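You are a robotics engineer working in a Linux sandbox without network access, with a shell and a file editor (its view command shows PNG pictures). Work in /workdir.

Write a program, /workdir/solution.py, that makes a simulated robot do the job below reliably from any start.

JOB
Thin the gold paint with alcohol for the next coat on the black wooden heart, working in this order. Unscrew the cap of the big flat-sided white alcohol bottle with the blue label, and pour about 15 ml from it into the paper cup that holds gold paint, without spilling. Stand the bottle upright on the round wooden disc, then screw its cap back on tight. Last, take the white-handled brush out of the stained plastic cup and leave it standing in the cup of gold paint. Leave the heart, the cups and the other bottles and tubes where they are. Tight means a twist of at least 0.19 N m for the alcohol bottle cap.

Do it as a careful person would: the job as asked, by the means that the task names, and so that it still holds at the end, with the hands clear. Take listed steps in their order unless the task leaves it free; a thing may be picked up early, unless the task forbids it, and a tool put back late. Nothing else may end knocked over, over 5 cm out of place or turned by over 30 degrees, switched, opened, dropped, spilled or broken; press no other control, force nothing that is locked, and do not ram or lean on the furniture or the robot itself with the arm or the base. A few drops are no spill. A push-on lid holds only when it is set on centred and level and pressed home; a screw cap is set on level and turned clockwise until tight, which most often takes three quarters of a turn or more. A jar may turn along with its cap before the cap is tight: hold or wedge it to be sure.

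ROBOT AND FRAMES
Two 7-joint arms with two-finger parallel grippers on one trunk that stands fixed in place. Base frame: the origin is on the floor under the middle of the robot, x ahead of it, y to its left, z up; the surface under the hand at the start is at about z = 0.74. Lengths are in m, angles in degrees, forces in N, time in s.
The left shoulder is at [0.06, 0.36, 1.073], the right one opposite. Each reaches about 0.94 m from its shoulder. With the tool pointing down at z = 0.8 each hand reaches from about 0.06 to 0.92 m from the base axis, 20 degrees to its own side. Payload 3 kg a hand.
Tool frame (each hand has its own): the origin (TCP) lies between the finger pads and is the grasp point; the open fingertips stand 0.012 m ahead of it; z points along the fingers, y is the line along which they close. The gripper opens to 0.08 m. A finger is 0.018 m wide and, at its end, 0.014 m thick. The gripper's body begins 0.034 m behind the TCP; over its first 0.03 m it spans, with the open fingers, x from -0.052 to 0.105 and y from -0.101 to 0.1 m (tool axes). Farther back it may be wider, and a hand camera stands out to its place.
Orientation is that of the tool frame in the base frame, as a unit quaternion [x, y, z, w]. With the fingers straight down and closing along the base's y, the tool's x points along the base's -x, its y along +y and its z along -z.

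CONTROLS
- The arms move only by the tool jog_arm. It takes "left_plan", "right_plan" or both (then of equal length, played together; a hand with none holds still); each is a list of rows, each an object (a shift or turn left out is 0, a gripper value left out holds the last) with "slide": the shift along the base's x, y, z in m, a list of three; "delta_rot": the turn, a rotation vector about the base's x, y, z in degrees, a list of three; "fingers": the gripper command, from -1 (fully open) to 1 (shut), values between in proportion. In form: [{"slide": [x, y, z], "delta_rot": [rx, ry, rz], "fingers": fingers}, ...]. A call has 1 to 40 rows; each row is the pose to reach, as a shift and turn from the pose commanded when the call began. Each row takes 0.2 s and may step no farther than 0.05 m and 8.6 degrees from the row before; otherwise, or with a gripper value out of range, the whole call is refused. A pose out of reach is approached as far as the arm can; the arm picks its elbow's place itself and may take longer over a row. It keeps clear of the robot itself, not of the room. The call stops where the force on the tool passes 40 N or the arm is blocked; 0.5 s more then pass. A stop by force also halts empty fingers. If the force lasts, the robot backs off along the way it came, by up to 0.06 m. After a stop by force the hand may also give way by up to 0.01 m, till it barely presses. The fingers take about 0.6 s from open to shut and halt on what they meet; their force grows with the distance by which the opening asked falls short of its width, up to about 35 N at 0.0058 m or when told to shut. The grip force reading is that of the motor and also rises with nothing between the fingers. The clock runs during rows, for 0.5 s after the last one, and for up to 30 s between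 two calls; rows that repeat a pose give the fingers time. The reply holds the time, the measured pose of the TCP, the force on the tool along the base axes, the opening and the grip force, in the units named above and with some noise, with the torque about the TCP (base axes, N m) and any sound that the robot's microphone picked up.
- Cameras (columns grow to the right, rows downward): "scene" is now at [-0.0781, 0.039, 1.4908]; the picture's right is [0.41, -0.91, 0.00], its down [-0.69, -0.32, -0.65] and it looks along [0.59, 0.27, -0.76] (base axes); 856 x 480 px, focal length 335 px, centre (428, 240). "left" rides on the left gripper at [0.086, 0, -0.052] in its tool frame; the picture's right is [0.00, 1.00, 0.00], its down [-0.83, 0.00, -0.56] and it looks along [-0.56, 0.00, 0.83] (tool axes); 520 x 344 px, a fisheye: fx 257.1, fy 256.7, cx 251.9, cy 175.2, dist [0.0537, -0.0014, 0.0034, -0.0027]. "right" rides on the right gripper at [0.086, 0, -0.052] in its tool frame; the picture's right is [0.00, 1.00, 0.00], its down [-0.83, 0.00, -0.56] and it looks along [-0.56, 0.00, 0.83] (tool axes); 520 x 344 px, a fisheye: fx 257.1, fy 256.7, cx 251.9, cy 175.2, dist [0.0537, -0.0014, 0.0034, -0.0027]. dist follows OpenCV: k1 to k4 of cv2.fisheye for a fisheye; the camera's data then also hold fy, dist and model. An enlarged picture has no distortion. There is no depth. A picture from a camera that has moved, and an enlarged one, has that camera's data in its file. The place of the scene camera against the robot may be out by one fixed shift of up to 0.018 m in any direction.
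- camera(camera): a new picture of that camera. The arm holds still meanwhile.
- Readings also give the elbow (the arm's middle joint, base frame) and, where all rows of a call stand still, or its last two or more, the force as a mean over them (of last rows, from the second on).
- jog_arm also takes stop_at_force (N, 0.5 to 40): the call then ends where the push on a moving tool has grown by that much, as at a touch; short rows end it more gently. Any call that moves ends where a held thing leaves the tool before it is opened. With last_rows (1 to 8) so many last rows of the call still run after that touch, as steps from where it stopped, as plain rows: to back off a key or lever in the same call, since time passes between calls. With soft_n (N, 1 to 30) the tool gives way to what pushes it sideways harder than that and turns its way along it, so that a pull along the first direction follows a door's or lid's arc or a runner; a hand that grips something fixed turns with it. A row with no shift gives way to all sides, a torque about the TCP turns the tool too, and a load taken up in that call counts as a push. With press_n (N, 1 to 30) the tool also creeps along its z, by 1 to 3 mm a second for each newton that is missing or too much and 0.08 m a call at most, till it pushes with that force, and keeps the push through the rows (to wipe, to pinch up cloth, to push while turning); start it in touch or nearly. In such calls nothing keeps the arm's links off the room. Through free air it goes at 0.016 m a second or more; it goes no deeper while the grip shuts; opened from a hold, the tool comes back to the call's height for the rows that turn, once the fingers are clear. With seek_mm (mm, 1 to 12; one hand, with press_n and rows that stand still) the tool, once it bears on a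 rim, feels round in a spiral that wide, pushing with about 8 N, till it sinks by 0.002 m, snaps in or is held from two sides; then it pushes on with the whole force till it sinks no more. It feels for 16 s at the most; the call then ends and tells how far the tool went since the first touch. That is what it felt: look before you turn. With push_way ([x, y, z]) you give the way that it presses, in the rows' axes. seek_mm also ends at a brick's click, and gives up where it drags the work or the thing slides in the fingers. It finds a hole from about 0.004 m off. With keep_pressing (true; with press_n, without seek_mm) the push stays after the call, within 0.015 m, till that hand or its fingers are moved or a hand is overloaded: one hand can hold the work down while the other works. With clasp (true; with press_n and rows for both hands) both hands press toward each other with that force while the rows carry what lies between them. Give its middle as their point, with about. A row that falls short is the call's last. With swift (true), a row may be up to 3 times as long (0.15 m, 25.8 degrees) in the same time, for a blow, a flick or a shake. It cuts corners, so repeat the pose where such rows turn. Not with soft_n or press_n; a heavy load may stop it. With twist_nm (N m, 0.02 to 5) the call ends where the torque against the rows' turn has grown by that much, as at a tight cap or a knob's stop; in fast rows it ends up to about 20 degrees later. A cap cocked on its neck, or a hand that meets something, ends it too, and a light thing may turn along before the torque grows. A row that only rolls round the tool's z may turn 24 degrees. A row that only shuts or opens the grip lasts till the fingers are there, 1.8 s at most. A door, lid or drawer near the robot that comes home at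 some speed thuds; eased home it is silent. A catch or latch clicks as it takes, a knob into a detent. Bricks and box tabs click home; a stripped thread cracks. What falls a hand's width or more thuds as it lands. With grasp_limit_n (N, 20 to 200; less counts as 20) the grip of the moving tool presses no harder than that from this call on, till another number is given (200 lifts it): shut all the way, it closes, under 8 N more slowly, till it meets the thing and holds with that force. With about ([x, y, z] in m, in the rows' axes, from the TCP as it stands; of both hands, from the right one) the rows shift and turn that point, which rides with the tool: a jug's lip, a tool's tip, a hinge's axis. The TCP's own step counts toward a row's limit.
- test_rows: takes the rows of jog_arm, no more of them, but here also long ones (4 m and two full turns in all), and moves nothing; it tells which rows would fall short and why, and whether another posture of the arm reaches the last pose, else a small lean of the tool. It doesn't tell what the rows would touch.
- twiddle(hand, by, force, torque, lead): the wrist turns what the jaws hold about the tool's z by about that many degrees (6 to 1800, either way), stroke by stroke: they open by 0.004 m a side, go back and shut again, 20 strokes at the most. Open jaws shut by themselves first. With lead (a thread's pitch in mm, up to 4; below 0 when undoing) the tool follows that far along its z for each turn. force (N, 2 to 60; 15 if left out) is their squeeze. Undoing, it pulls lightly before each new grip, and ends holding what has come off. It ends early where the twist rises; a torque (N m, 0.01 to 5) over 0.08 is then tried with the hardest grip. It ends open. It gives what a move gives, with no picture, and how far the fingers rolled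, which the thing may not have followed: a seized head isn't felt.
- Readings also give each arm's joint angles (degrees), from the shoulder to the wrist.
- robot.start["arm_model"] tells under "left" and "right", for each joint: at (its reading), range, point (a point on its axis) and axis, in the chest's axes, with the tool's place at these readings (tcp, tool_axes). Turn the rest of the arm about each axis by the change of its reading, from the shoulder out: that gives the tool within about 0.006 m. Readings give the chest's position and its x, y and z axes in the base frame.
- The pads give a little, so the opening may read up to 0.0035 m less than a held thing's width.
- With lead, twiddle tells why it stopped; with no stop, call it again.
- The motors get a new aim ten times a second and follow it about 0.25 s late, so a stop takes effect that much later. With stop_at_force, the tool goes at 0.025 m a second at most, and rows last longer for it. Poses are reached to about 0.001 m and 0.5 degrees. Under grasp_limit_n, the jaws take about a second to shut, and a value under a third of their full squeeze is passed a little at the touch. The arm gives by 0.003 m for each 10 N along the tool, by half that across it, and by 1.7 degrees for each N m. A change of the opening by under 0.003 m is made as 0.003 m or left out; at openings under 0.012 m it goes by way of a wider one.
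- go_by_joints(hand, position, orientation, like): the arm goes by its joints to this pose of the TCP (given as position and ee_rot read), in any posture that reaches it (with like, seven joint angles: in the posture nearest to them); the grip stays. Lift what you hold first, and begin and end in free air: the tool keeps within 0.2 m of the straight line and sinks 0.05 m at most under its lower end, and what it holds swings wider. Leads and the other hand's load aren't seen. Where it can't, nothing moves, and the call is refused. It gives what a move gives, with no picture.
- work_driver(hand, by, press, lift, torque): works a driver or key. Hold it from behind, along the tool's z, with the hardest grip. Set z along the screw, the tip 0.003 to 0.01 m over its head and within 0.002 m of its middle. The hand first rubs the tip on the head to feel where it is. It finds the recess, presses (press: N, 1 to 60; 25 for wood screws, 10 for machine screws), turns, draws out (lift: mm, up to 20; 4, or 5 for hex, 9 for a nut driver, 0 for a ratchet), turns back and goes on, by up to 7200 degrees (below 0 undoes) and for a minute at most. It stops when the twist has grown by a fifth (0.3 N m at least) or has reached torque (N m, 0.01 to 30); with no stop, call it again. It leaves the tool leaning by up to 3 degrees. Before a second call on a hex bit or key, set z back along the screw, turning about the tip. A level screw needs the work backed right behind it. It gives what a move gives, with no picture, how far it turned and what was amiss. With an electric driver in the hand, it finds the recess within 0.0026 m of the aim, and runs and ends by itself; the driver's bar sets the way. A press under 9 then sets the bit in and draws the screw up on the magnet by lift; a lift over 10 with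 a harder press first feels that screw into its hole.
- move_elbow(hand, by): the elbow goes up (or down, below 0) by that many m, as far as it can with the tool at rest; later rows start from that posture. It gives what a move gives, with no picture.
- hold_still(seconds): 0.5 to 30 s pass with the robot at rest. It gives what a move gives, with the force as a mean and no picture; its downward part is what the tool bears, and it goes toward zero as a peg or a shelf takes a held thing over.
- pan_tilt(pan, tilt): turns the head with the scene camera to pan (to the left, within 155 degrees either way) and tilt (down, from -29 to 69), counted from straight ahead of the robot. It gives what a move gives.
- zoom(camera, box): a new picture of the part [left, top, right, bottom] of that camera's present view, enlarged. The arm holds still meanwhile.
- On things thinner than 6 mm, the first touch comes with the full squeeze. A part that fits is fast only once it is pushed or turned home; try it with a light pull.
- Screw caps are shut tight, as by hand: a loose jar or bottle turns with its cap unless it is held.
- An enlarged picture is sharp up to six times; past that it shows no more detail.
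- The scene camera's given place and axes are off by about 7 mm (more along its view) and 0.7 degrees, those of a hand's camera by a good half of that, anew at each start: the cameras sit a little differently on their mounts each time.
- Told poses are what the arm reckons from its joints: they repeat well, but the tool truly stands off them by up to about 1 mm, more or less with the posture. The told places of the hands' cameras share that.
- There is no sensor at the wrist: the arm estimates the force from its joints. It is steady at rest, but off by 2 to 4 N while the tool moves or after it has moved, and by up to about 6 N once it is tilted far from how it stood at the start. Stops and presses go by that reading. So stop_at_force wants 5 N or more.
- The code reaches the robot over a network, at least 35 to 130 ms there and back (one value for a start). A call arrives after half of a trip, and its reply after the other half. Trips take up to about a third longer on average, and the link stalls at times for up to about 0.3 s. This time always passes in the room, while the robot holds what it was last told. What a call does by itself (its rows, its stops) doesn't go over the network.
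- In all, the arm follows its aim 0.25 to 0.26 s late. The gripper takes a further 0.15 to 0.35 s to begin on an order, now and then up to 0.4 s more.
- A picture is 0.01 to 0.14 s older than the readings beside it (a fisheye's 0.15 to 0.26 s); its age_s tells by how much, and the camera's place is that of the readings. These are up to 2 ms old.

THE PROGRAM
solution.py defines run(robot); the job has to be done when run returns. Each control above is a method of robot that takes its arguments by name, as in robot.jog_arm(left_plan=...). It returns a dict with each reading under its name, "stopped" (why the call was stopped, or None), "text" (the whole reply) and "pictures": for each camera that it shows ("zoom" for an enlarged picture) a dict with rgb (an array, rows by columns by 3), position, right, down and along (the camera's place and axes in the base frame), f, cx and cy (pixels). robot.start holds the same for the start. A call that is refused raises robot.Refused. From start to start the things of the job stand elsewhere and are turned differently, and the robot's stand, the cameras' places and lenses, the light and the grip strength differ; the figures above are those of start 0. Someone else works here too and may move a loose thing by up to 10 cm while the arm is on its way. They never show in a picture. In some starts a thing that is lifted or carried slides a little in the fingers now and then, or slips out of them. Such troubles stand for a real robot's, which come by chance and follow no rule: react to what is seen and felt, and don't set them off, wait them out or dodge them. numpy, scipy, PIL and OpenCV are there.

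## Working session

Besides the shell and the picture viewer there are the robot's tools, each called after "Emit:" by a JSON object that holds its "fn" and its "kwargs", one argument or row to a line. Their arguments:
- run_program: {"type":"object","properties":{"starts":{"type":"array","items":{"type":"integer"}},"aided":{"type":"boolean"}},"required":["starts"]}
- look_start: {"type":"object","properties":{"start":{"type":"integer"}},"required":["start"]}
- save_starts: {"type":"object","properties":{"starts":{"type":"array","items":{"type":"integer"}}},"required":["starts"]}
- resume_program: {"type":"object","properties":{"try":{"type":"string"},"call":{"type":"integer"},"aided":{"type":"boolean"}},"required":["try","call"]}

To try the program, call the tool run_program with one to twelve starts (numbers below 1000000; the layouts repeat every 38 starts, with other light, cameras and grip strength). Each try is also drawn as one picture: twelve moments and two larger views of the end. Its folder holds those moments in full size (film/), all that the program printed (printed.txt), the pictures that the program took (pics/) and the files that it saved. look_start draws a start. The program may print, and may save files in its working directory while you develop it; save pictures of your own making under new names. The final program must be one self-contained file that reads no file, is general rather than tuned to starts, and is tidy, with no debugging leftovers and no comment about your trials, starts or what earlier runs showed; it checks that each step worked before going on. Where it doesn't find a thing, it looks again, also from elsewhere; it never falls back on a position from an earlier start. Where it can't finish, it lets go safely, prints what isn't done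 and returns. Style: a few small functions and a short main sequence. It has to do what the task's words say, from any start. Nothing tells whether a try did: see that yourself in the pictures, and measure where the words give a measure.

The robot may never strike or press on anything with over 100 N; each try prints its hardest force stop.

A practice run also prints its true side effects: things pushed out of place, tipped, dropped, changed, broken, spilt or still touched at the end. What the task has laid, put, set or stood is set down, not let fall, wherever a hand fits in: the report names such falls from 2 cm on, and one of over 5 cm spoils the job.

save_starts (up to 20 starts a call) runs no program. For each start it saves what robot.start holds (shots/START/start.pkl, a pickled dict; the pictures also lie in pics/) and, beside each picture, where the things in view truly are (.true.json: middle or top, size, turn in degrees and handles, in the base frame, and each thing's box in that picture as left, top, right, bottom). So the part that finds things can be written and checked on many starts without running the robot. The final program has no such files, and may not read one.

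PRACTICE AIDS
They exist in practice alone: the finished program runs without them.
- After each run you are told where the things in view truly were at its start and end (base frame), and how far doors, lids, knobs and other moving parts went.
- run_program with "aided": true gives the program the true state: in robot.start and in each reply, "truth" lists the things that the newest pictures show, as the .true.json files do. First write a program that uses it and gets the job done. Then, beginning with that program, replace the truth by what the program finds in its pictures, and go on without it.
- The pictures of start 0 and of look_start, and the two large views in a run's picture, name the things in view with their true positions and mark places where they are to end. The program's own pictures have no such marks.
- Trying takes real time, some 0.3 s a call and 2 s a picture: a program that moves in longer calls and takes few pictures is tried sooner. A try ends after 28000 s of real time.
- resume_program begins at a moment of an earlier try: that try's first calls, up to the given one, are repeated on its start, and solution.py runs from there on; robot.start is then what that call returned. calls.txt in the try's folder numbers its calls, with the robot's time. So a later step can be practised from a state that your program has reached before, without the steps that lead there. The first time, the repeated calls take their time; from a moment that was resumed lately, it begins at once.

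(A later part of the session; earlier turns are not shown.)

```bash
cd /workdir; cat src/55_carry.py src/60_pour.py src/70_close.py src/80_brush.py src/90_main.py
```

```text
# ---------------------------------------------------------------- carrying the open bottle

def reach(arm, hold, bottle, places):
    """How well this arm takes the bottle in this hold, from either end, were it standing in each of these poses."""
    paths = (places[:, None] @ FLIPS).reshape(-1, 1, 4, 4) @ hold_path(hold)
    scores = arm.postures(paths, 0.011, skip=[bottle], opening=OPEN, load=NO_LOAD, partner=arm.other.rest)[0]
    return scores.reshape(-1, 2).max(1)


def check_hold(arm, *views):
    """See that the fingers still have the bottle well below its shoulder; tells how far it has slid."""
    shift = slid(arm, *views)
    x, _, z = np.linalg.inv(arm.grasp)[:3, 3]
    if z > 0.114 or x < -0.031:
        raise Trouble('the bottle is sliding out of the fingers')
    return shift


def take(arm, hold, bottle):
    """Grip the standing bottle's body and lift it, while the other hand watches."""
    arm.grip(OPEN)
    i = approach(arm, bottle, FLIPS[:, None] @ hold_path(hold), watched=True, need=0.006, seeds=60)
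    bottle.pose = bottle.pose @ FLIPS[i]
    arm.move(*bottle.pose @ hold_path(hold)[:2], speed=0.06)
    grasp(arm, bottle, BODY_WIDTH)
    lift(arm, 0.08)
    check_hold(arm, *arm.other.look(bottle))
    arm.other.park()


def take_up(pourer, hold, bottle):
    """Get the bottle into the pourer's hand; where that can't reach it, it is first stood elsewhere."""
    if not np.isfinite(reach(pourer, hold, bottle, bottle.pose[None])[0]):
        options = list(itertools.product((pourer, pourer.other), (LOW_HOLD, STEEP_HOLD)))
        places = standing(pourer.room.spots(0.06, [pourer, pourer.other], [bottle], 40))
        merits = reach(pourer, hold, bottle, places)
        carrier, grip = max(options, key=lambda option: min(reach(*option, bottle, bottle.pose[None])[0],
                                                            np.minimum(merits, reach(*option, bottle, places)).max()))
        take(carrier, grip, bottle)
        put_away(carrier, places, OPEN, merits)
    take(pourer, hold, bottle)
    return pourer


def stand_on_disc(arms, bottle, cup, disc):
    """Stand the bottle on the disc, turned so that both hands can work on it if they can at all."""
    arm = next((arm for arm in arms if arm.held is bottle), None) or take_up(*choose_pourer(arms, bottle, cup, disc), bottle)
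    places = standing(UP * 0.006, 15)
    team = np.max([teamwork(holder, bottle, disc.pose @ places)[0] for holder in arms], 0)
    merits = np.maximum(np.maximum(team, np.roll(team, len(team) // 2)), -1)
    i = approach(arm, disc, from_above(places @ np.linalg.inv(arm.grasp), (0.09, 0)), True, merits, opening=OPEN, seeds=40)
    slid(arm, *arm.other.look(bottle))
    set_down(arm, disc.pose @ places[i], OPEN)
    withdraw(arm)
    unmoved(bottle, arm.other)
    if not disc.bears(bottle):
        raise Trouble('the bottle is not on the disc')


# ---------------------------------------------------------------- pouring

DOSE, PORTION = 15.0, 5.0         # ml to pour, in all and at a time
THROW = 0.005                     # how far the stream flies ahead of the lip
TILTS = np.arange(0, 101, 10)
FIRST_TILT, PAUSE = 55, 8         # the tilt from which it may run, and how far the bottle tips back between portions


def tipped(tilt, bearing, edge):
    """The bottle as it tips toward bearing over this edge of its mouth, in the frame of the spot that it pours from."""
    back = np.interp(tilt, [0, 30], [-0.08, -THROW])
    return turn(z=bearing) @ pose([back, 0, 0]) @ turn(y=tilt) @ pose([-0.011, 0, -0.166]) @ turn(z=edge)


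def tippings(arm, grasp, bottle, cup):
    """Ways to tip the bottle over the cup, each as low as the room allows.

    Tells their bearings, edges and the lip's heights, then their scores and postures."""
    sides = np.array(list(itertools.product(range(0, 360, 10), (0, -35, 35, -60, 60))))
    tools = pose(cup.top) @ np.array([[tipped(tilt, *side) for tilt in TILTS] for side in sides]) @ np.linalg.inv(grasp)
    load = bottle.carried(grasp)
    balls = np.vstack([HAND + [0, 0, 0, 0.004], load])
    centres, heights = apply(tools, balls[:, :3]), np.full(tools.shape[:2], 0.03)
    low = np.ones(heights.shape, bool)
    for _ in range(60):
        points = centres[low] + heights[low][:, None, None] * UP
        low[low] = (np.minimum(arm.room.distance(points, [bottle]), points[..., 2] - TABLE) - balls[:, 3]).min(1) < 0.007
        heights += 0.004 * low
    heights = np.maximum.accumulate(heights[:, ::-1], 1)[:, ::-1]
    tools[..., 2, 3] += heights
    scores, ways = arm.postures(tools, 0.006, opening=BODY_WIDTH, load=load, skip=[bottle], partner=arm.other.rest)
    return np.column_stack([sides, heights]), scores - 30 * heights[:, 6:].mean(1) - np.abs(sides[:, 1]) / 200, ways


def watched_tippings(arm, grasp, bottle, cup):
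    """The same, scored as well by how the other hand can look into the cup meanwhile; last come that hand's vantages."""
    plans, scores, ways = tippings(arm, grasp, bottle, cup)
    merits, vantages = np.full(len(scores), -np.inf), {}
    for i in ranked(scores):
        if np.isfinite(merits).sum() < 5:
            partner = arm.bulk(ways[i], opening=BODY_WIDTH, load=bottle.carried(grasp))
            bearings = plans[i, 0] + np.array([-95, -75, -55, -35, 35, 55, 75, 95])
            vantages[i] = arm.other.vantages(cup.top, bearings, (52, 60), partner=partner)
            merits[i] = scores[i] + 0.3 * vantages[i][0].max()
    return plans, merits, ways, vantages


def choose_pourer(arms, bottle, cup, disc):
    """The arm and the hold that do best at pouring and at standing the bottle on the disc."""
    def merit(option):
        onward = reach(*option, bottle, standing(disc.top, 30)).max() + 0.5 * np.isfinite(reach(*option, bottle, bottle.pose[None])[0])
        return onward + (watched_tippings(option[0], np.linalg.inv(option[1]), bottle, cup)[1].max() if onward > -np.inf else 0)
    return max(itertools.product(arms, (LOW_HOLD, STEEP_HOLD)), key=merit)


def over_cup(arm, bottle, cup):
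    """Bring the bottle before the cup and the other hand to where it looks into it; tells the way to tip it."""
    for _ in range(4):
        arm.other.park()
        plans, merits, ways, vantages = watched_tippings(arm, arm.grasp, bottle, cup)
        i = arm.travel(merits, ways)
        arm.other.travel(*vantages[i])
        if unmoved(cup, arm.other) and check_hold(arm, *arm.other.look(bottle)) < 0.008:
            return plans[i]
    raise Trouble('the cup or the bottle does not stay in its place')


def tip(arm, cup, plan, *tilts, spin=20):
    """Tip the held bottle over the cup through these tilts."""
    bottles = [raised(pose(cup.top) @ tipped(tilt, *plan[:2]), np.interp(tilt, TILTS, plan[2:])) for tilt in tilts]
    if arm.move(*bottles @ np.linalg.inv(arm.grasp), spin=spin):
        raise Trouble('the bottle is stopped as it tips')


def excess(millilitres):
    """The degrees past the point of overflow that let this much out in one portion."""
    return (max(millilitres, 0) / 1.1) ** (2 / 3)


def settled(arm, cup, view, last):
    """The cup's content when its surface has had time to calm, and two readings of it agree."""
    for wait in (5, 2, 2, 2, 2):
        arm.call('hold_still', seconds=wait)
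        now = cup.content(view)
        if abs(now - last) < 0.7:
            break
        last = now
    return now


def dose(arm, bottle, cup, plan):
    """Tip the bottle briefly, ever a little farther, and measure the cup at rest after each time."""
    view = arm.other.picture()
    tilt, gain, content = FIRST_TILT, 0, settled(arm, cup, view, 0)
    cup.paint = cup.paint or content
    tip(arm, cup, plan, *TILTS[TILTS < tilt - PAUSE], tilt - PAUSE)
    while content < cup.paint + DOSE - 1.5:
        shift = check_hold(arm, view.enlarged(bottle.pose[:3] @ [0, 0, 0.11, 1], 0.08))
        if shift > 0.015:
            raise Trouble('the bottle has slid too far to go on pouring')
        if shift:
            tilt, gain = tilt - 3, 0
        tilt += gain / 10 + excess(min(cup.paint + DOSE - content, PORTION)) - excess(gain)
        if tilt > TILTS[-1]:
            raise Trouble('too little runs out of the bottle')
        tip(arm, cup, plan, *[tilt] * 4, tilt - PAUSE, spin=12)
        gain = max(settled(arm, cup, view, content) - content, 0)
        content += gain


def pour(arms, bottle, cup, disc):
    """Pour the dose into the cup, and bring the bottle upright again."""
    arm = take_up(*choose_pourer(arms, bottle, cup, disc), bottle)
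    plan = over_cup(arm, bottle, cup)
    try:
        dose(arm, bottle, cup, plan)
    finally:
        tip(arm, cup, plan, *TILTS[np.cos(np.radians(TILTS)) > bottle.pose[2, 2] - 0.01][::-1])


# ---------------------------------------------------------------- capping

TIGHT = 0.3       # N m


def capping_plan(arms, bottle, cap):
    """The arm that screws the cap on, its pitch, and how the other one steadies the bottle (None: it can't)."""
    able = [user for user in cappers(arms, bottle, bottle.pose) if bottle.capped or picking(*user, cap, cap.place[None])[0]]
    for arm, pitch in able:
        team = best_team([arm.other], bottle, [pitch])
        if team:
            return arm, pitch, team
    if not able:
        raise Trouble('no hand reaches both the cap and the bottle')
    return *able[0], None


def pick_cap(arm, cap, pitch):
    paths = from_above(cap_grips([pitch]))
    arm.grip(0.05)
    i = approach(arm, cap, paths, need=0.006, seeds=40)
    arm.move(*cap.pose @ paths[i], speed=0.05)
    grasp(arm, cap, CAP_WIDTH)
    arm.room.things.remove(cap)
    lift(arm, 0.06)


def set_cap_on(arm, bottle, cap, arc):
    """Lower the held cap over the neck, feeling for the neck if it lands on its rim."""
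    if slid(arm, arm.look(cap)[1]):
        raise Trouble('the cap has slid in the fingers')
    seat = bottle.pose @ arc[2]
    arm.move(raised(seat, 0.03), speed=0.05)
    if arm.lower(0.032) and arm.pose[2, 3] > seat[2, 3] + 0.008:
        arm.move(arm.pose, press_n=8, seek_mm=5, push_way=[0, 0, -1])
    if arm.pose[2, 3] > seat[2, 3] + 0.008:
        lift(arm, 0.04)
        raise Trouble('the cap does not go over the neck')
    arm.held, bottle.capped = None, True


def turned_along(arm, bottle):
    """Look how far the bottle has turned since it was last seen."""
    before = bottle.pose
    bottle.examine(arm.look(bottle), bottle.place)
    return abs(difference(before, bottle.pose)[1][2])


def press(arm, force):
    """Bear down on what the hand grips with this force; tells the options that keep that up in a move."""
    options = {'press_n': force, 'push_way': [0, 0, -1]}
    arm.move(*[arm.pose] * 8, **options)
    return options


def screw_on(arm, bottle, arc):
    """Turn the cap stroke by stroke till two strokes running stall; tells how far that was.

    A bottle that the other hand does not hold is pressed down instead, and may at last turn along."""
    span, arc, axis = -difference(arc[2], arc[-2])[1][2], bottle.pose @ arc, Bottle(bottle.pose)
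    alone, strokes = arm.other.held is not bottle, [span]
    while sum(strokes) < 2 * THREAD:
        if abs(arm.grip(0) - CAP_WIDTH) > 0.004:
            raise Trouble('the fingers miss the cap')
        twist(arm, axis, -span, spin=15, twist_nm=TIGHT, **(press(arm, 30) if alone else {}))
        strokes.append(-difference(arc[2], arm.pose)[1][2])
        if alone:
            press(arm, 4)
        arm.grip(CAP_GAP)
        if max(strokes[-2:]) < 15 or alone and turned_along(arm, bottle) > 15:
            return sum(strokes[1:])
        arm.move(*raised(arc[2 + int(4 * strokes[-1] / span):1:-1], 0.002), speed=0.05, spin=40)
    raise Trouble('the cap does not get tight')


def close_bottle(arms, bottle, cap, cup, disc):
    """Screw the cap back on, and see that the bottle then still stands on the disc."""
    if not disc.bears(bottle):
        stand_on_disc(arms, bottle, cup, disc)
    arm, pitch, team = capping_plan(arms, bottle, cap)
    if not bottle.capped:
        pick_cap(arm, cap, pitch)
    arc = steady(*team, bottle, [pitch]) if team else over_cap(arm, bottle, [pitch])
    fresh = not bottle.capped
    if fresh:
        set_cap_on(arm, bottle, cap, arc)
    else:
        arm.grip(CAP_GAP)
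        arm.move(*bottle.pose @ arc[:3], speed=0.05)
    if screw_on(arm, bottle, arc) < 200 and fresh:
        unscrew(arm, bottle, cap, arc)
        raise Trouble('the cap sat crooked')
    arm.move(raised(arm.pose, 0.04), speed=0.05)
    let_go(arm.other)
    unmoved(bottle, arm)
    arm.park()
    if not disc.bears(bottle):
        raise Trouble('the bottle has come off the disc')


# ---------------------------------------------------------------- the brush

BRUSH_WIDTH, BRUSH_GAP = 0.007, 0.034
BRUSH_GRIPS = np.array([turn(z=spin) @ pose(UP * 0.133) @ slant(pitch, False) for pitch in (90, 65, 40) for spin in range(0, 360, 30)])
HEADINGS, SPINS = standing(np.zeros(3), 30), standing(np.zeros(3), 60)


def leanings(cup):
    """Poses, in the cup's frame, in which a brush leans in it."""
    return (HEADINGS[:, None] @ cup.rest @ SPINS).reshape(-1, 4, 4)


def stand_brush(arm, brush, cup):
    """Stand the held brush in this cup, leaning on the rim."""
    places, cup.brush = leanings(cup), None
    i = approach(arm, cup, from_above(places @ np.linalg.inv(arm.grasp), (0.1, 0.03, 0)), True, opening=BRUSH_GAP, need=0.006)
    slid(arm, *arm.other.look(brush))
    tool = cup.pose @ places[i] @ np.linalg.inv(arm.grasp)
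    if arm.move(raised(tool, 0.09), speed=0.05) or arm.move(tool, speed=0.03):
        raise Trouble('the brush is stopped on its way into the cup')
    arm.release(BRUSH_GAP)
    cup.brush, cup.pose = brush, cup.pose @ HEADINGS[i // len(SPINS)]
    withdraw(arm)


def move_brush(arms, brush, tumbler, cup):
    """Take the brush out of the stained cup and stand it in the paint."""
    paths = np.stack([BRUSH_GRIPS @ pose(UP * -0.07), BRUSH_GRIPS], 1)
    paths = np.concatenate([paths, np.linalg.inv(tumbler.rest) @ raised(tumbler.rest @ paths[:, 1:], 0.1)], 1)
    arm, onward = best_carrier(arms, brush, BRUSH_GRIPS, paths, cup.pose @ leanings(cup), np.inf, BRUSH_GAP)
    if not cup.brush:
        arm.grip(BRUSH_GAP)
        i = approach(arm, tumbler, tumbler.rest @ paths, merits=onward, need=0.006, seeds=30, skip=[brush])
        arm.move(*brush.pose @ paths[i, :2], speed=0.05)
        grasp(arm, brush, BRUSH_WIDTH)
        lift(arm, 0.1)
        stand_brush(arm, brush, cup)
    unmoved(cup, arm.other)
    arm.other.park()


# ---------------------------------------------------------------- the job

def let_go(arm):
    """Open the hand where it is, and take it out of the way."""
    arm.release(min(arm.read('opening') + 0.025, OPEN))
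    if arm.clearance(arm.joints)[0] < 0.01:
        withdraw(arm)
    arm.park()


def tidy(arms, tumbler):
    """After trouble: free both hands, putting down what they carry and looking for what they have lost."""
    arms[0].call('hold_still', seconds=1)
    for arm in sorted(arms, key=lambda arm: arm.held is not None and arm.held.place[2]):
        thing = arm.held
        if thing is None or thing.place[2] < thing.floor + 0.003:
            let_go(arm)
        elif arm.read('opening') < 0.002:
            let_go(arm)
            thing.pose, thing.floor = pose([*thing.place[:2], TABLE]), TABLE
            search(tumbler if thing is tumbler.brush else thing, arm, [])
            arm.room.things += [thing] * (thing not in arm.room.things)
        elif isinstance(thing, Brush):
            stand_brush(arm, thing, tumbler)
        elif isinstance(thing, Cap):
            lay_down(arm, thing, [(arm, pitch) for pitch in PITCHES])
        else:
            put_away(arm, standing(arm.room.spots(0.06, [arm], [thing], 40)), min(arm.read('opening') + 0.025, OPEN))


def attempt(step, arms, tumbler, tries=4):
    """Do a step, freeing the hands and beginning it again after trouble; tells whether it got done."""
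    troubles = (Trouble, arms[0].robot.Refused)
    for tried in range(tries):
        try:
            if tried:
                tidy(arms, tumbler)
            step()
            return True
        except troubles as trouble:
            print(f'Trouble: {trouble}.')
    with contextlib.suppress(*troubles):
        tidy(arms, tumbler)
    return False


def run(robot):
    state, room = dict(robot.start), Room()
    arms = [Arm(robot, state, side, room) for side in ('right', 'left')]
    arms[0].other, arms[1].other = arms[::-1]
    bottle, cap, cup, disc, brush, tumbler = Bottle(), Cap(), Cup(), Disc(), Brush(), Tumbler()
    tumbler.brush = brush
    room.things = [bottle, cup, disc, tumbler, brush]
    steps = [('find the things', lambda: survey(arms, [bottle, cup, disc, tumbler])),
             ('unscrew the cap', lambda: open_bottle(arms, bottle, cap, cup, disc)),
             ('pour 15 ml into the gold paint', lambda: pour(arms, bottle, cup, disc)),
             ('stand the bottle on the disc', lambda: stand_on_disc(arms, bottle, cup, disc)),
             ('screw the cap on', lambda: close_bottle(arms, bottle, cap, cup, disc)),
             ('stand the brush in the gold paint', lambda: move_brush(arms, brush, tumbler, cup))]
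    for i, (_, step) in enumerate(steps):
        if not attempt(step, arms, tumbler):
            print('Not done:', '; '.join(name for name, _ in steps[i:]))
            return
    print('The job is done.')
```

Emit:
{"fn": "run_program", "kwargs": {
  "starts": [43,46,51,55,61,47],
  "aided": true
}}

```text
start 43: the program ran to its end; ended at 456 s after 188 calls; force stops 0; side effects: spilled 9 ml or g; red tube was pushed out of place; brush cup was pushed out of place; heart got a coat, a mark or a print that wasn't asked; something was spilt; picture: runs/026_start43/film.png
truly, at the start (base frame, m): alcohol bottle middle [0.936, 0.164, 0.823], turned -101.0 degrees; gold paint cup middle [0.719, -0.009, 0.768], turned 84.0 degrees; round blank middle [0.261, -0.014, 0.743], turned -50.0 degrees; art brush middle [0.822, 0.133, 0.814], turned 179.0 degrees; gold paint flip lid middle [0.532, -0.154, 0.836], turned to -0.0 degrees (shut 0.0, open 150.0); pearl paint flip lid middle [0.557, -0.098, 0.836], turned to -0.0 degrees (shut 0.0, open 150.0); gold paint cap middle [0.532, -0.154, 0.824], turned -1.0 degrees; pearl paint cap middle [0.557, -0.098, 0.824], turned -5.0 degrees; red paint tube middle [0.623, 0.16, 0.83], turned 173.0 degrees; texture paste tube middle [0.68, 0.189, 0.837], turned 169.0 degrees; gold paint bottle middle [0.532, -0.154, 0.784], turned -1.0 degrees; pearl paint bottle middle [0.557, -0.098, 0.784], turned -5.0 degrees; tube cap middle [0.623, 0.16, 0.751], turned 173.0 degrees; red stir stick middle [0.577, 0.046, 0.791], turned -20.0 degrees; tube cap middle [0.68, 0.189, 0.754], turned 169.0 degrees; portion cup middle [0.694, -0.17, 0.766], turned 161.0 degrees
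truly, at the end (base frame, m): alcohol bottle middle [0.582, 0.123, 0.823], turned -93.0 degrees; gold paint cup middle [0.719, -0.009, 0.768], turned 84.0 degrees; round blank middle [0.261, -0.014, 0.743], turned -50.0 degrees; art brush middle [0.826, 0.114, 0.814], turned -144.0 degrees; tote lid middle [0.525, 0.645, 0.886], turned -90.0 degrees
truly, parts that move: gold paint flip lid turns from 0 (shut) to 150 (open) degrees: -0 at the start, -0 to -0 on the way, -0 at the end; pearl paint flip lid turns from 0 (shut) to 150 (open) degrees: -0 at the start, -0 to -0 on the way, -0 at the end; box lid turns from 0 (shut) to 170 (open) degrees: -0 at the start, -0 to -0 on the way, -0 at the end
[1 t=10] [2 t=253] slid alcoh 0 t=292 err 53>53 tilt 0;   stopped: go_by_joints stopped (right hand): the held thing left the tool; the commanded pose is now the measured one
< pour over_cup travel head_for follow t=315> Trouble: the right arm was stopped on its way: stopped (right hand): the held thing left the tool; the commanded pose is now the measured one.
< pour take_up take approach travel t=384> Trouble: the right arm finds no clear way.
< pour take_up take approach travel t=419> Trouble: the right arm finds no clear way.
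< pour take_up take approach travel t=453> Trouble: the right arm finds no clear way.
Not done: pour 15 ml into the gold paint; stand the bottle on the disc; screw the cap on; stand the brush in the gold paint

start 46: the program ran to its end; ended at 1084 s after 586 calls; force stops 0; side effects: none; picture: runs/026_start46/film.png
truly, at the start (base frame, m): alcohol bottle middle [0.955, 0.423, 0.823], turned -8.0 degrees; gold paint cup middle [0.672, 0.002, 0.768], turned -7.0 degrees; round blank middle [0.361, 0.009, 0.743], turned -131.0 degrees; art brush middle [0.77, 0.393, 0.814], turned -136.0 degrees; texture paste tube middle [0.63, 0.332, 0.837], turned -146.0 degrees; red paint tube middle [0.611, 0.271, 0.83], turned -142.0 degrees; tube cap middle [0.63, 0.332, 0.754], turned -146.0 degrees; tube cap middle [0.611, 0.271, 0.751], turned -142.0 degrees; gold paint flip lid middle [0.768, -0.015, 0.836], turned to -0.0 degrees (shut 0.0, open 150.0); tote lid middle [0.304, 0.655, 0.886], turned -50.0 degrees; pearl paint flip lid middle [0.746, 0.042, 0.836], turned to -0.0 degrees (shut 0.0, open 150.0); gold paint cap middle [0.768, -0.015, 0.824], turned 44.0 degrees; pearl paint cap middle [0.746, 0.042, 0.824], turned 40.0 degrees; silver stir stick middle [0.727, 0.308, 0.791], turned 132.0 degrees; silver paint cup middle [0.714, 0.297, 0.768], turned 31.0 degrees; red stir stick middle [0.659, 0.158, 0.791], turned 25.0 degrees
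truly, at the end (base frame, m): alcohol bottle middle [0.36, 0.007, 0.829], turned 148.0 degrees; gold paint cup middle [0.672, 0.001, 0.768], turned -7.0 degrees; round blank middle [0.36, 0.011, 0.743], turned -131.0 degrees; art brush middle [0.672, 0.03, 0.812], turned 171.0 degrees; tote lid middle [0.304, 0.655, 0.886], turned -50.0 degrees
truly, parts that move: gold paint flip lid turns from 0 (shut) to 150 (open) degrees: -0 at the start, -0 to -0 on the way, -0 at the end; pearl paint flip lid turns from 0 (shut) to 150 (open) degrees: -0 at the start, -0 to -0 on the way, -0 at the end; box lid turns from 0 (shut) to 170 (open) degrees: -0 at the start, -0 to -0 on the way, -0 at the end
[1 t=9]   stopped: jog_arm stopped in row 4 (left hand): the held thing left the tool; the commanded pose is now the measured one
< open_bottle fetch lift t=55> Trouble: the left hand is stopped as it lifts.
[2 t=343] dose right [100.   0.] 71.5: 1.2 1.2; 73.2: 1.2; 76.0: 1.2; 78.7: 1.2; 81.5: 1.2; slid alcoh 6 t=547 err 2>2 tilt -1; 81.2: -1.5 -1.5; 84.0: -1.5 -1.2; 86.7: 5.4 5.7; 87.4: 14.2 14.5; paint 11.2 h 0.03 [3 t=606] [4 t=674] slid cap 4 t=722 err 1>5 tilt 3; < close_bottle set_cap_on t=722> Trouble: the cap has slid in the fingers.
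  stopped: jog_arm stopped in row 10 (left hand): the held thing left the tool; the commanded pose is now the measured one
  stopped: jog_arm stopped in row 1 (right hand): it sank and bears again, or is held from two sides; the commanded pose is now the measured one
screwed 455 two [5 t=988] slid brush 6 t=1049 err 7>2 tilt 1; The job is done.

start 51: the program ran to its end; ended at 990 s after 555 calls; force stops 0; side effects: none; picture: runs/026_start51/film.png
truly, at the start (base frame, m): alcohol bottle middle [0.93, 0.114, 0.823], turned 92.0 degrees; gold paint cup middle [0.499, 0.133, 0.768], turned 99.0 degrees; round blank middle [0.35, -0.15, 0.743], turned -14.0 degrees; art brush middle [0.822, 0.133, 0.814], turned 179.0 degrees; gold paint flip lid middle [0.532, -0.154, 0.836], turned to -0.0 degrees (shut 0.0, open 150.0); pearl paint flip lid middle [0.557, -0.098, 0.836], turned to -0.0 degrees (shut 0.0, open 150.0); gold paint cap middle [0.532, -0.154, 0.824], turned -1.0 degrees; pearl paint cap middle [0.557, -0.098, 0.824], turned -5.0 degrees; gold paint bottle middle [0.532, -0.154, 0.784], turned -1.0 degrees; pearl paint bottle middle [0.557, -0.098, 0.784], turned -5.0 degrees; red paint tube middle [0.623, 0.16, 0.83], turned 173.0 degrees; texture paste tube middle [0.68, 0.189, 0.837], turned 169.0 degrees; red stir stick middle [0.577, 0.046, 0.791], turned -20.0 degrees; portion cup middle [0.694, -0.17, 0.766], turned 161.0 degrees; tube cap middle [0.623, 0.16, 0.751], turned 173.0 degrees; red paint cup middle [0.585, 0.061, 0.768], turned -6.0 degrees
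truly, at the end (base frame, m): alcohol bottle middle [0.352, -0.145, 0.829], turned -31.0 degrees; gold paint cup middle [0.499, 0.133, 0.768], turned 99.0 degrees; round blank middle [0.35, -0.15, 0.743], turned -14.0 degrees; art brush middle [0.501, 0.104, 0.812], turned 110.0 degrees; tote lid middle [0.525, 0.645, 0.886], turned -90.0 degrees
truly, parts that move: gold paint flip lid turns from 0 (shut) to 150 (open) degrees: -0 at the start, -0 to -0 on the way, -0 at the end; pearl paint flip lid turns from 0 (shut) to 150 (open) degrees: -0 at the start, -0 to -0 on the way, -0 at the end; box lid turns from 0 (shut) to 170 (open) degrees: -0 at the start, -0 to -0 on the way, -0 at the end
[1 t=8] [2 t=265] dose right [40. 35.] 57.7: 0.9 0.9; 59.7: 1.2; 67.5: 1.2; 75.7: 1.2; 81.2: 1.2; 84.0: 1.9; 86.1: 6.0 6.0; 86.8: 10.7 11.0; 86.9: 16.6 16.6; paint 10.9 h 0.039 [3 t=523] [4 t=586] screwed 445 two [5 t=746] < move_brush approach t=887> Trouble: the stained cup with the brush does not stay in its place.
slid brush 14 t=931 err 3>16 tilt 0; The job is done.

start 55: the program ran to its end; ended at 1018 s after 575 calls; force stops 0; side effects: none; picture: runs/026_start55/film.png
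truly, at the start (base frame, m): alcohol bottle middle [0.237, -0.344, 0.823], turned 101.0 degrees; gold paint cup middle [0.49, -0.324, 0.768], turned 2.0 degrees; round blank middle [0.91, -0.36, 0.743], turned 123.0 degrees; art brush middle [0.428, -0.483, 0.814], turned -1.0 degrees; texture paste tube middle [0.571, -0.539, 0.837], turned -11.0 degrees; alcohol bottle cap middle [0.237, -0.344, 0.902], turned 101.0 degrees; painted heart middle [0.503, -0.093, 0.795], turned 90.0 degrees; silver stir stick middle [0.518, -0.454, 0.791], turned -93.0 degrees; portion cup middle [0.436, -0.028, 0.766], turned -37.0 degrees; stained cup middle [0.428, -0.457, 0.771], turned 159.0 degrees; red paint tube middle [0.627, -0.51, 0.83], turned -7.0 degrees; alcohol sprayer trigger middle [0.285, 0.244, 0.92], turned to -0.0 degrees (shut 0.0, open 20.0); silver paint cup middle [0.536, -0.455, 0.768], turned 166.0 degrees; portion cup middle [0.445, -0.188, 0.766], turned -28.0 degrees; portion cup middle [0.556, -0.179, 0.766], turned -19.0 degrees; tube cap middle [0.57, -0.539, 0.754], turned -11.0 degrees
truly, at the end (base frame, m): alcohol bottle middle [0.91, -0.358, 0.829], turned 38.0 degrees; gold paint cup middle [0.491, -0.323, 0.768], turned 2.0 degrees; round blank middle [0.918, -0.361, 0.743], turned 120.0 degrees; art brush middle [0.518, -0.313, 0.813], turned 130.0 degrees; heat tool switch middle [0.425, 0.485, 0.799], turned to 9.0 degrees (shut 9.0, open -9.0)
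truly, parts that move: alcohol sprayer trigger turns from 0 (shut) to 20 (open) degrees: -0 at the start, -0 to -0 on the way, -0 at the end; gold paint flip lid turns from 0 (shut) to 150 (open) degrees: -0 at the start, -0 to -0 on the way, -0 at the end; pearl paint flip lid turns from 0 (shut) to 150 (open) degrees: -0 at the start, -0 to -0 on the way, -0 at the end; medium pump slides from 0 (shut) to 13 (open) mm: -0 at the start, -0 to -0 on the way, -0 at the end; heat tool switch turns from 9 (shut) to -9 (open) degrees: 9 at the start, 9 to 9 on the way, 9 at the end; box lid turns from 0 (shut) to 170 (open) degrees: -0 at the start, -0 to -0 on the way, -0 at the end
[1 t=10] [2 t=243] dose right [140.  35.] slid alcoh 6 t=350 err 2>4 tilt -2; 59.8: -0.6 0.0; slid alcoh 6 t=430 err 3>1 tilt 0; 78.4: -2.5 -2.5; 81.1: -1.9 -2.2; 83.9: 6.8 6.8; 84.1: 11.6 11.6; 84.0: 20.2 20.2; paint 12.7 h 0.04 [3 t=512] [4 t=578] < close_bottle set_cap_on t=637> Trouble: the cap does not go over the neck.
slid cap 5 t=699 err 2>5 tilt 5; < close_bottle set_cap_on t=699> Trouble: the cap has slid in the fingers.
screwed 437 one [5 t=954] slid brush 11 t=998 err 6>12 tilt 0; The job is done.

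start 61: the program ran to its end; ended at 1293 s after 754 calls; force stops 0; side effects: something was spilt; picture: runs/026_start61/film.png
truly, at the start (base frame, m): alcohol bottle middle [0.796, 0.039, 0.823], turned 161.0 degrees; gold paint cup middle [0.773, 0.285, 0.768], turned 157.0 degrees; round blank middle [0.269, 0.159, 0.743], turned -92.0 degrees; art brush middle [0.822, 0.183, 0.814], turned 179.0 degrees; gold paint flip lid middle [0.532, -0.104, 0.836], turned to -0.0 degrees (shut 0.0, open 150.0); gold paint cap middle [0.532, -0.104, 0.824], turned -1.0 degrees; pearl paint flip lid middle [0.557, -0.048, 0.836], turned to -0.0 degrees (shut 0.0, open 150.0); pearl paint cap middle [0.557, -0.048, 0.824], turned -5.0 degrees; gold paint bottle middle [0.532, -0.104, 0.784], turned -1.0 degrees; texture paste tube middle [0.68, 0.239, 0.837], turned 169.0 degrees; red paint tube middle [0.623, 0.21, 0.83], turned 173.0 degrees; pearl paint bottle middle [0.557, -0.048, 0.784], turned -5.0 degrees; portion cup middle [0.694, -0.121, 0.766], turned 161.0 degrees; portion cup middle [0.691, -0.249, 0.766], turned 157.0 degrees; alcohol bottle cap middle [0.796, 0.039, 0.902], turned 161.0 degrees; painted heart middle [0.747, -0.207, 0.795], turned -90.0 degrees
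truly, at the end (base frame, m): alcohol bottle middle [0.269, 0.16, 0.829], turned 177.0 degrees; gold paint cup middle [0.773, 0.285, 0.768], turned 157.0 degrees; round blank middle [0.269, 0.159, 0.743], turned -92.0 degrees; art brush middle [0.822, 0.183, 0.814], turned 179.0 degrees; tote lid middle [0.525, 0.695, 0.886], turned -90.0 degrees
truly, parts that move: gold paint flip lid turns from 0 (shut) to 150 (open) degrees: -0 at the start, -0 to -0 on the way, -0 at the end; pearl paint flip lid turns from 0 (shut) to 150 (open) degrees: -0 at the start, -0 to -0 on the way, -0 at the end
[1 t=9] [2 t=209] dose left [340.   0.] slid alcoh 4 t=293 err 1>1 tilt -2; slid alcoh 5 t=304 err 2>4 tilt 0; 84.7: 3.5 3.5; 85.6: 7.8 7.8; 86.3: 14.8 14.4; paint 13.0 h 0.135 [3 t=471] [4 t=539] screwed 445 two [5 t=736] < move_brush approach t=875> Trouble: the stained cup with the brush does not stay in its place.
< move_brush approach t=1018> Trouble: the stained cup with the brush does not stay in its place.
< move_brush approach t=1156> Trouble: the stained cup with the brush does not stay in its place.
< move_brush approach t=1290> Trouble: the stained cup with the brush does not stay in its place.
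Not done: stand the brush in the gold paint

start 47: the program ran to its end; ended at 910 s after 457 calls; force stops 1, the hardest at 44 N; side effects: alcohol bottle tipped; picture: runs/026_start47/film.png
truly, at the start (base frame, m): alcohol bottle middle [0.933, 0.157, 0.823], turned -65.0 degrees; gold paint cup middle [0.664, 0.104, 0.768], turned -8.0 degrees; round blank middle [0.236, 0.026, 0.743], turned -77.0 degrees; art brush middle [0.822, 0.233, 0.814], turned 179.0 degrees; gold paint flip lid middle [0.532, -0.054, 0.836], turned to -0.0 degrees (shut 0.0, open 150.0); red paint tube middle [0.624, 0.26, 0.83], turned 173.0 degrees; gold paint cap middle [0.532, -0.054, 0.824], turned -1.0 degrees; texture paste tube middle [0.68, 0.289, 0.837], turned 169.0 degrees; pearl paint flip lid middle [0.557, 0.002, 0.836], turned to -0.0 degrees (shut 0.0, open 150.0); pearl paint cap middle [0.557, 0.002, 0.824], turned -5.0 degrees; gold paint bottle middle [0.532, -0.054, 0.784], turned -1.0 degrees; tube cap middle [0.624, 0.26, 0.751], turned 173.0 degrees; red stir stick middle [0.577, 0.146, 0.791], turned -20.0 degrees; pearl paint bottle middle [0.557, 0.002, 0.784], turned -5.0 degrees; tube cap middle [0.68, 0.289, 0.754], turned 169.0 degrees; red paint cup middle [0.586, 0.161, 0.768], turned -6.0 degrees
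truly, at the end (base frame, m): alcohol bottle middle [0.363, 0.309, 0.778], turned 21.0 degrees; gold paint cup middle [0.664, 0.104, 0.768], turned -8.0 degrees; round blank middle [0.238, 0.025, 0.743], turned -77.0 degrees; art brush middle [0.822, 0.233, 0.814], turned 179.0 degrees; tote lid middle [0.525, 0.745, 0.886], turned -90.0 degrees
truly, parts that move: gold paint flip lid turns from 0 (shut) to 150 (open) degrees: -0 at the start, -0 to -0 on the way, -0 at the end; pearl paint flip lid turns from 0 (shut) to 150 (open) degrees: -0 at the start, -0 to -0 on the way, -0 at the end; box lid turns from 0 (shut) to 170 (open) degrees: -0 at the start, -0 to -0 on the way, -0 at the end
[1 t=8] [2 t=226]   stopped: go_by_joints stopped (left hand): the force on the tool passed its limit at 44 N (the readings are from after the stop); the commanded pose is now the measured one
< pour take_up take approach travel head_for follow t=258> Trouble: the left arm was stopped on its way: stopped (left hand): the force on the tool passed its limit at 44 N (the readings are from after the stop); the commanded pose is now the measured one.
slid alcoh 4 t=440 err 2>1 tilt 1; dose left [320. -35.] 85.2: 8.9 8.9; 84.8: 10.0 9.6; 86.9: 19.6 19.6; paint 14.0 h 0.062 [3 t=610] [4 t=669]   stopped: jog_arm stopped in row 1 (right hand): it sank and bears again, or is held from two sides; the commanded pose is now the measured one
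screwed 120 one < close_bottle t=810> Trouble: the cap sat crooked.
< close_bottle pick_cap approach travel t=894> Trouble: the right arm finds no clear way.
< close_bottle capping_plan t=897> Trouble: no hand reaches both the cap and the bottle.
< close_bottle capping_plan t=904> Trouble: no hand reaches both the cap and the bottle.
Not done: screw the cap on; stand the brush in the gold paint
```

```bash
cd /workdir; cat dev/lg.py; cat dev/t_sh.py; cat dev/t_v.py; cat dev/harness.py; ls runs/026_start43
```

```text
import sys,json,numpy as np
d=sys.argv[1]; a=int(sys.argv[2]) if len(sys.argv)>2 else 0; b=int(sys.argv[3]) if len(sys.argv)>3 else 9999
L=[json.loads(l) for l in open(f'/workdir/runs/{d}/log.jsonl')]
if a<0: a+=len(L)
for i,e in list(enumerate(L))[a:b]:
    r,k=e['r'],e['args']
    if 'clock' not in r: print(i,e['name'],k.get('camera',''),r.get('refused','')[:100]); continue
    s='left' if 'left_plan' in k or k.get('hand')=='left' else 'right' if 'right_plan' in k or k.get('hand')=='right' else None
    if not s: print(i,e['name'],r['clock']); continue
    o={x:y for x,y in k.items() if x not in('left_plan','right_plan','position','orientation','like','hand')}
    pl=k.get(s+'_plan'); last=f"{len(pl)}r "+' '.join(f'{x[0]}={np.round(y,3)}' for x,y in pl[-1].items()) if pl else ''
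    print(i,e['name'][:6],s[0],r['clock'],r[s+'_position'],'F',r[s+'_wrist_force'],'T',r[s+'_ft_torque'],'o',r[s+'_opening'],last,o or '',(r.get('stopped') or '')[:110])
from t_v import *
V,arms=replay(sys.argv[1]); V=[v for v in V if float(sys.argv[2])<=v.state['clock']<=float(sys.argv[3])][:12]
print([(v.file.split('/')[-1],v.state['clock']) for v in V]); mont([show(v) for v in V],4,'/tmp/m.png',0.75)
from world import *
def replay(d):
    d='/workdir/runs/'+d; V,arms=views(d); n=int(d.split('start')[-1]); f=f'/workdir/dev/cache/{n}.pkl'
    if os.path.exists(f):
        c=pickle.load(open(f,'rb'))
        for a in arms: a.mount=c['mounts'][a.side]
    return V,arms
def yaw(T): return round(np.degrees(np.arctan2(T[1,0],T[0,0])),1)
if __name__=='__main__':
  V,arms=replay('017_start51'); ims=[]
  for v in V[3:]:
    b=Bottle(pose([0.4193,-0.4067,0.74])@turn(z=-118)); b.capped=False; p=b.place.copy()
    c=circles([v],*(b.circle[0],b.circle[1]+TABLE),b.place,0.03)
    ok=find(b,[v],b.place,0.012); print(v.file[-14:],ok,((b.place-p)*1000).round(1),yaw(b.pose),c[1][:2],c[2][:1],round(b.fit([v],0.001),2),end=' | ')
    k=Cap(pose([0.24,-0.1445,0.74])); p=k.place.copy(); c=circles([v],k.circle[0],k.circle[1]+TABLE,k.place,0.03)
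    ok=find(k,[v],k.place,0.012); print(ok,((k.place-p)*1000).round(1),c[1][:2],c[2][:1])
    ims+=[overlay(v,b,260),overlay(v,k,260,half=25)]
  mont(ims[:12],6,'/tmp/m.png')
import json,time,numpy as np
class Logged:
    def __init__(s,robot):
        s._r=robot; s.n=0; s.start=robot.start; s.Refused=robot.Refused; s._f=open('log.jsonl','w'); s._t=time.time(); s.truth={}
        s._w('start',{},robot.start)
    def _w(s,name,k,r):
        for t in r.get('truth') or []: s.truth[t['name']]=t
        s._f.write(json.dumps({'name':name,'wall':round(time.time()-s._t,1),'args':k,'r':{a:b for a,b in r.items() if a not in('pictures','text')},'tail':r.get('text','').split('head pan')[-1][-300:]},default=lambda o:np.asarray(o).tolist())+'\n'); s._f.flush()
    def __getattr__(s,name):
        def f(**k):
            try: r=getattr(s._r,name)(**k)
            except s.Refused as e:
                print('  REFUSED',name,str(e)[:200]); s._w(name,k,{'refused':str(e)}); raise
            s._w(name,k,r)
            if r.get('stopped') and 'as much as was asked' not in r['stopped'] and 'amount asked' not in r['stopped']: print('  stopped:',name,r['stopped'][:150])
            return r
        return f
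calls.txt
film
film.png
log.jsonl
pics
printed.txt
slids.pkl
snap_1.pkl
snap_2.pkl
solution.py
```

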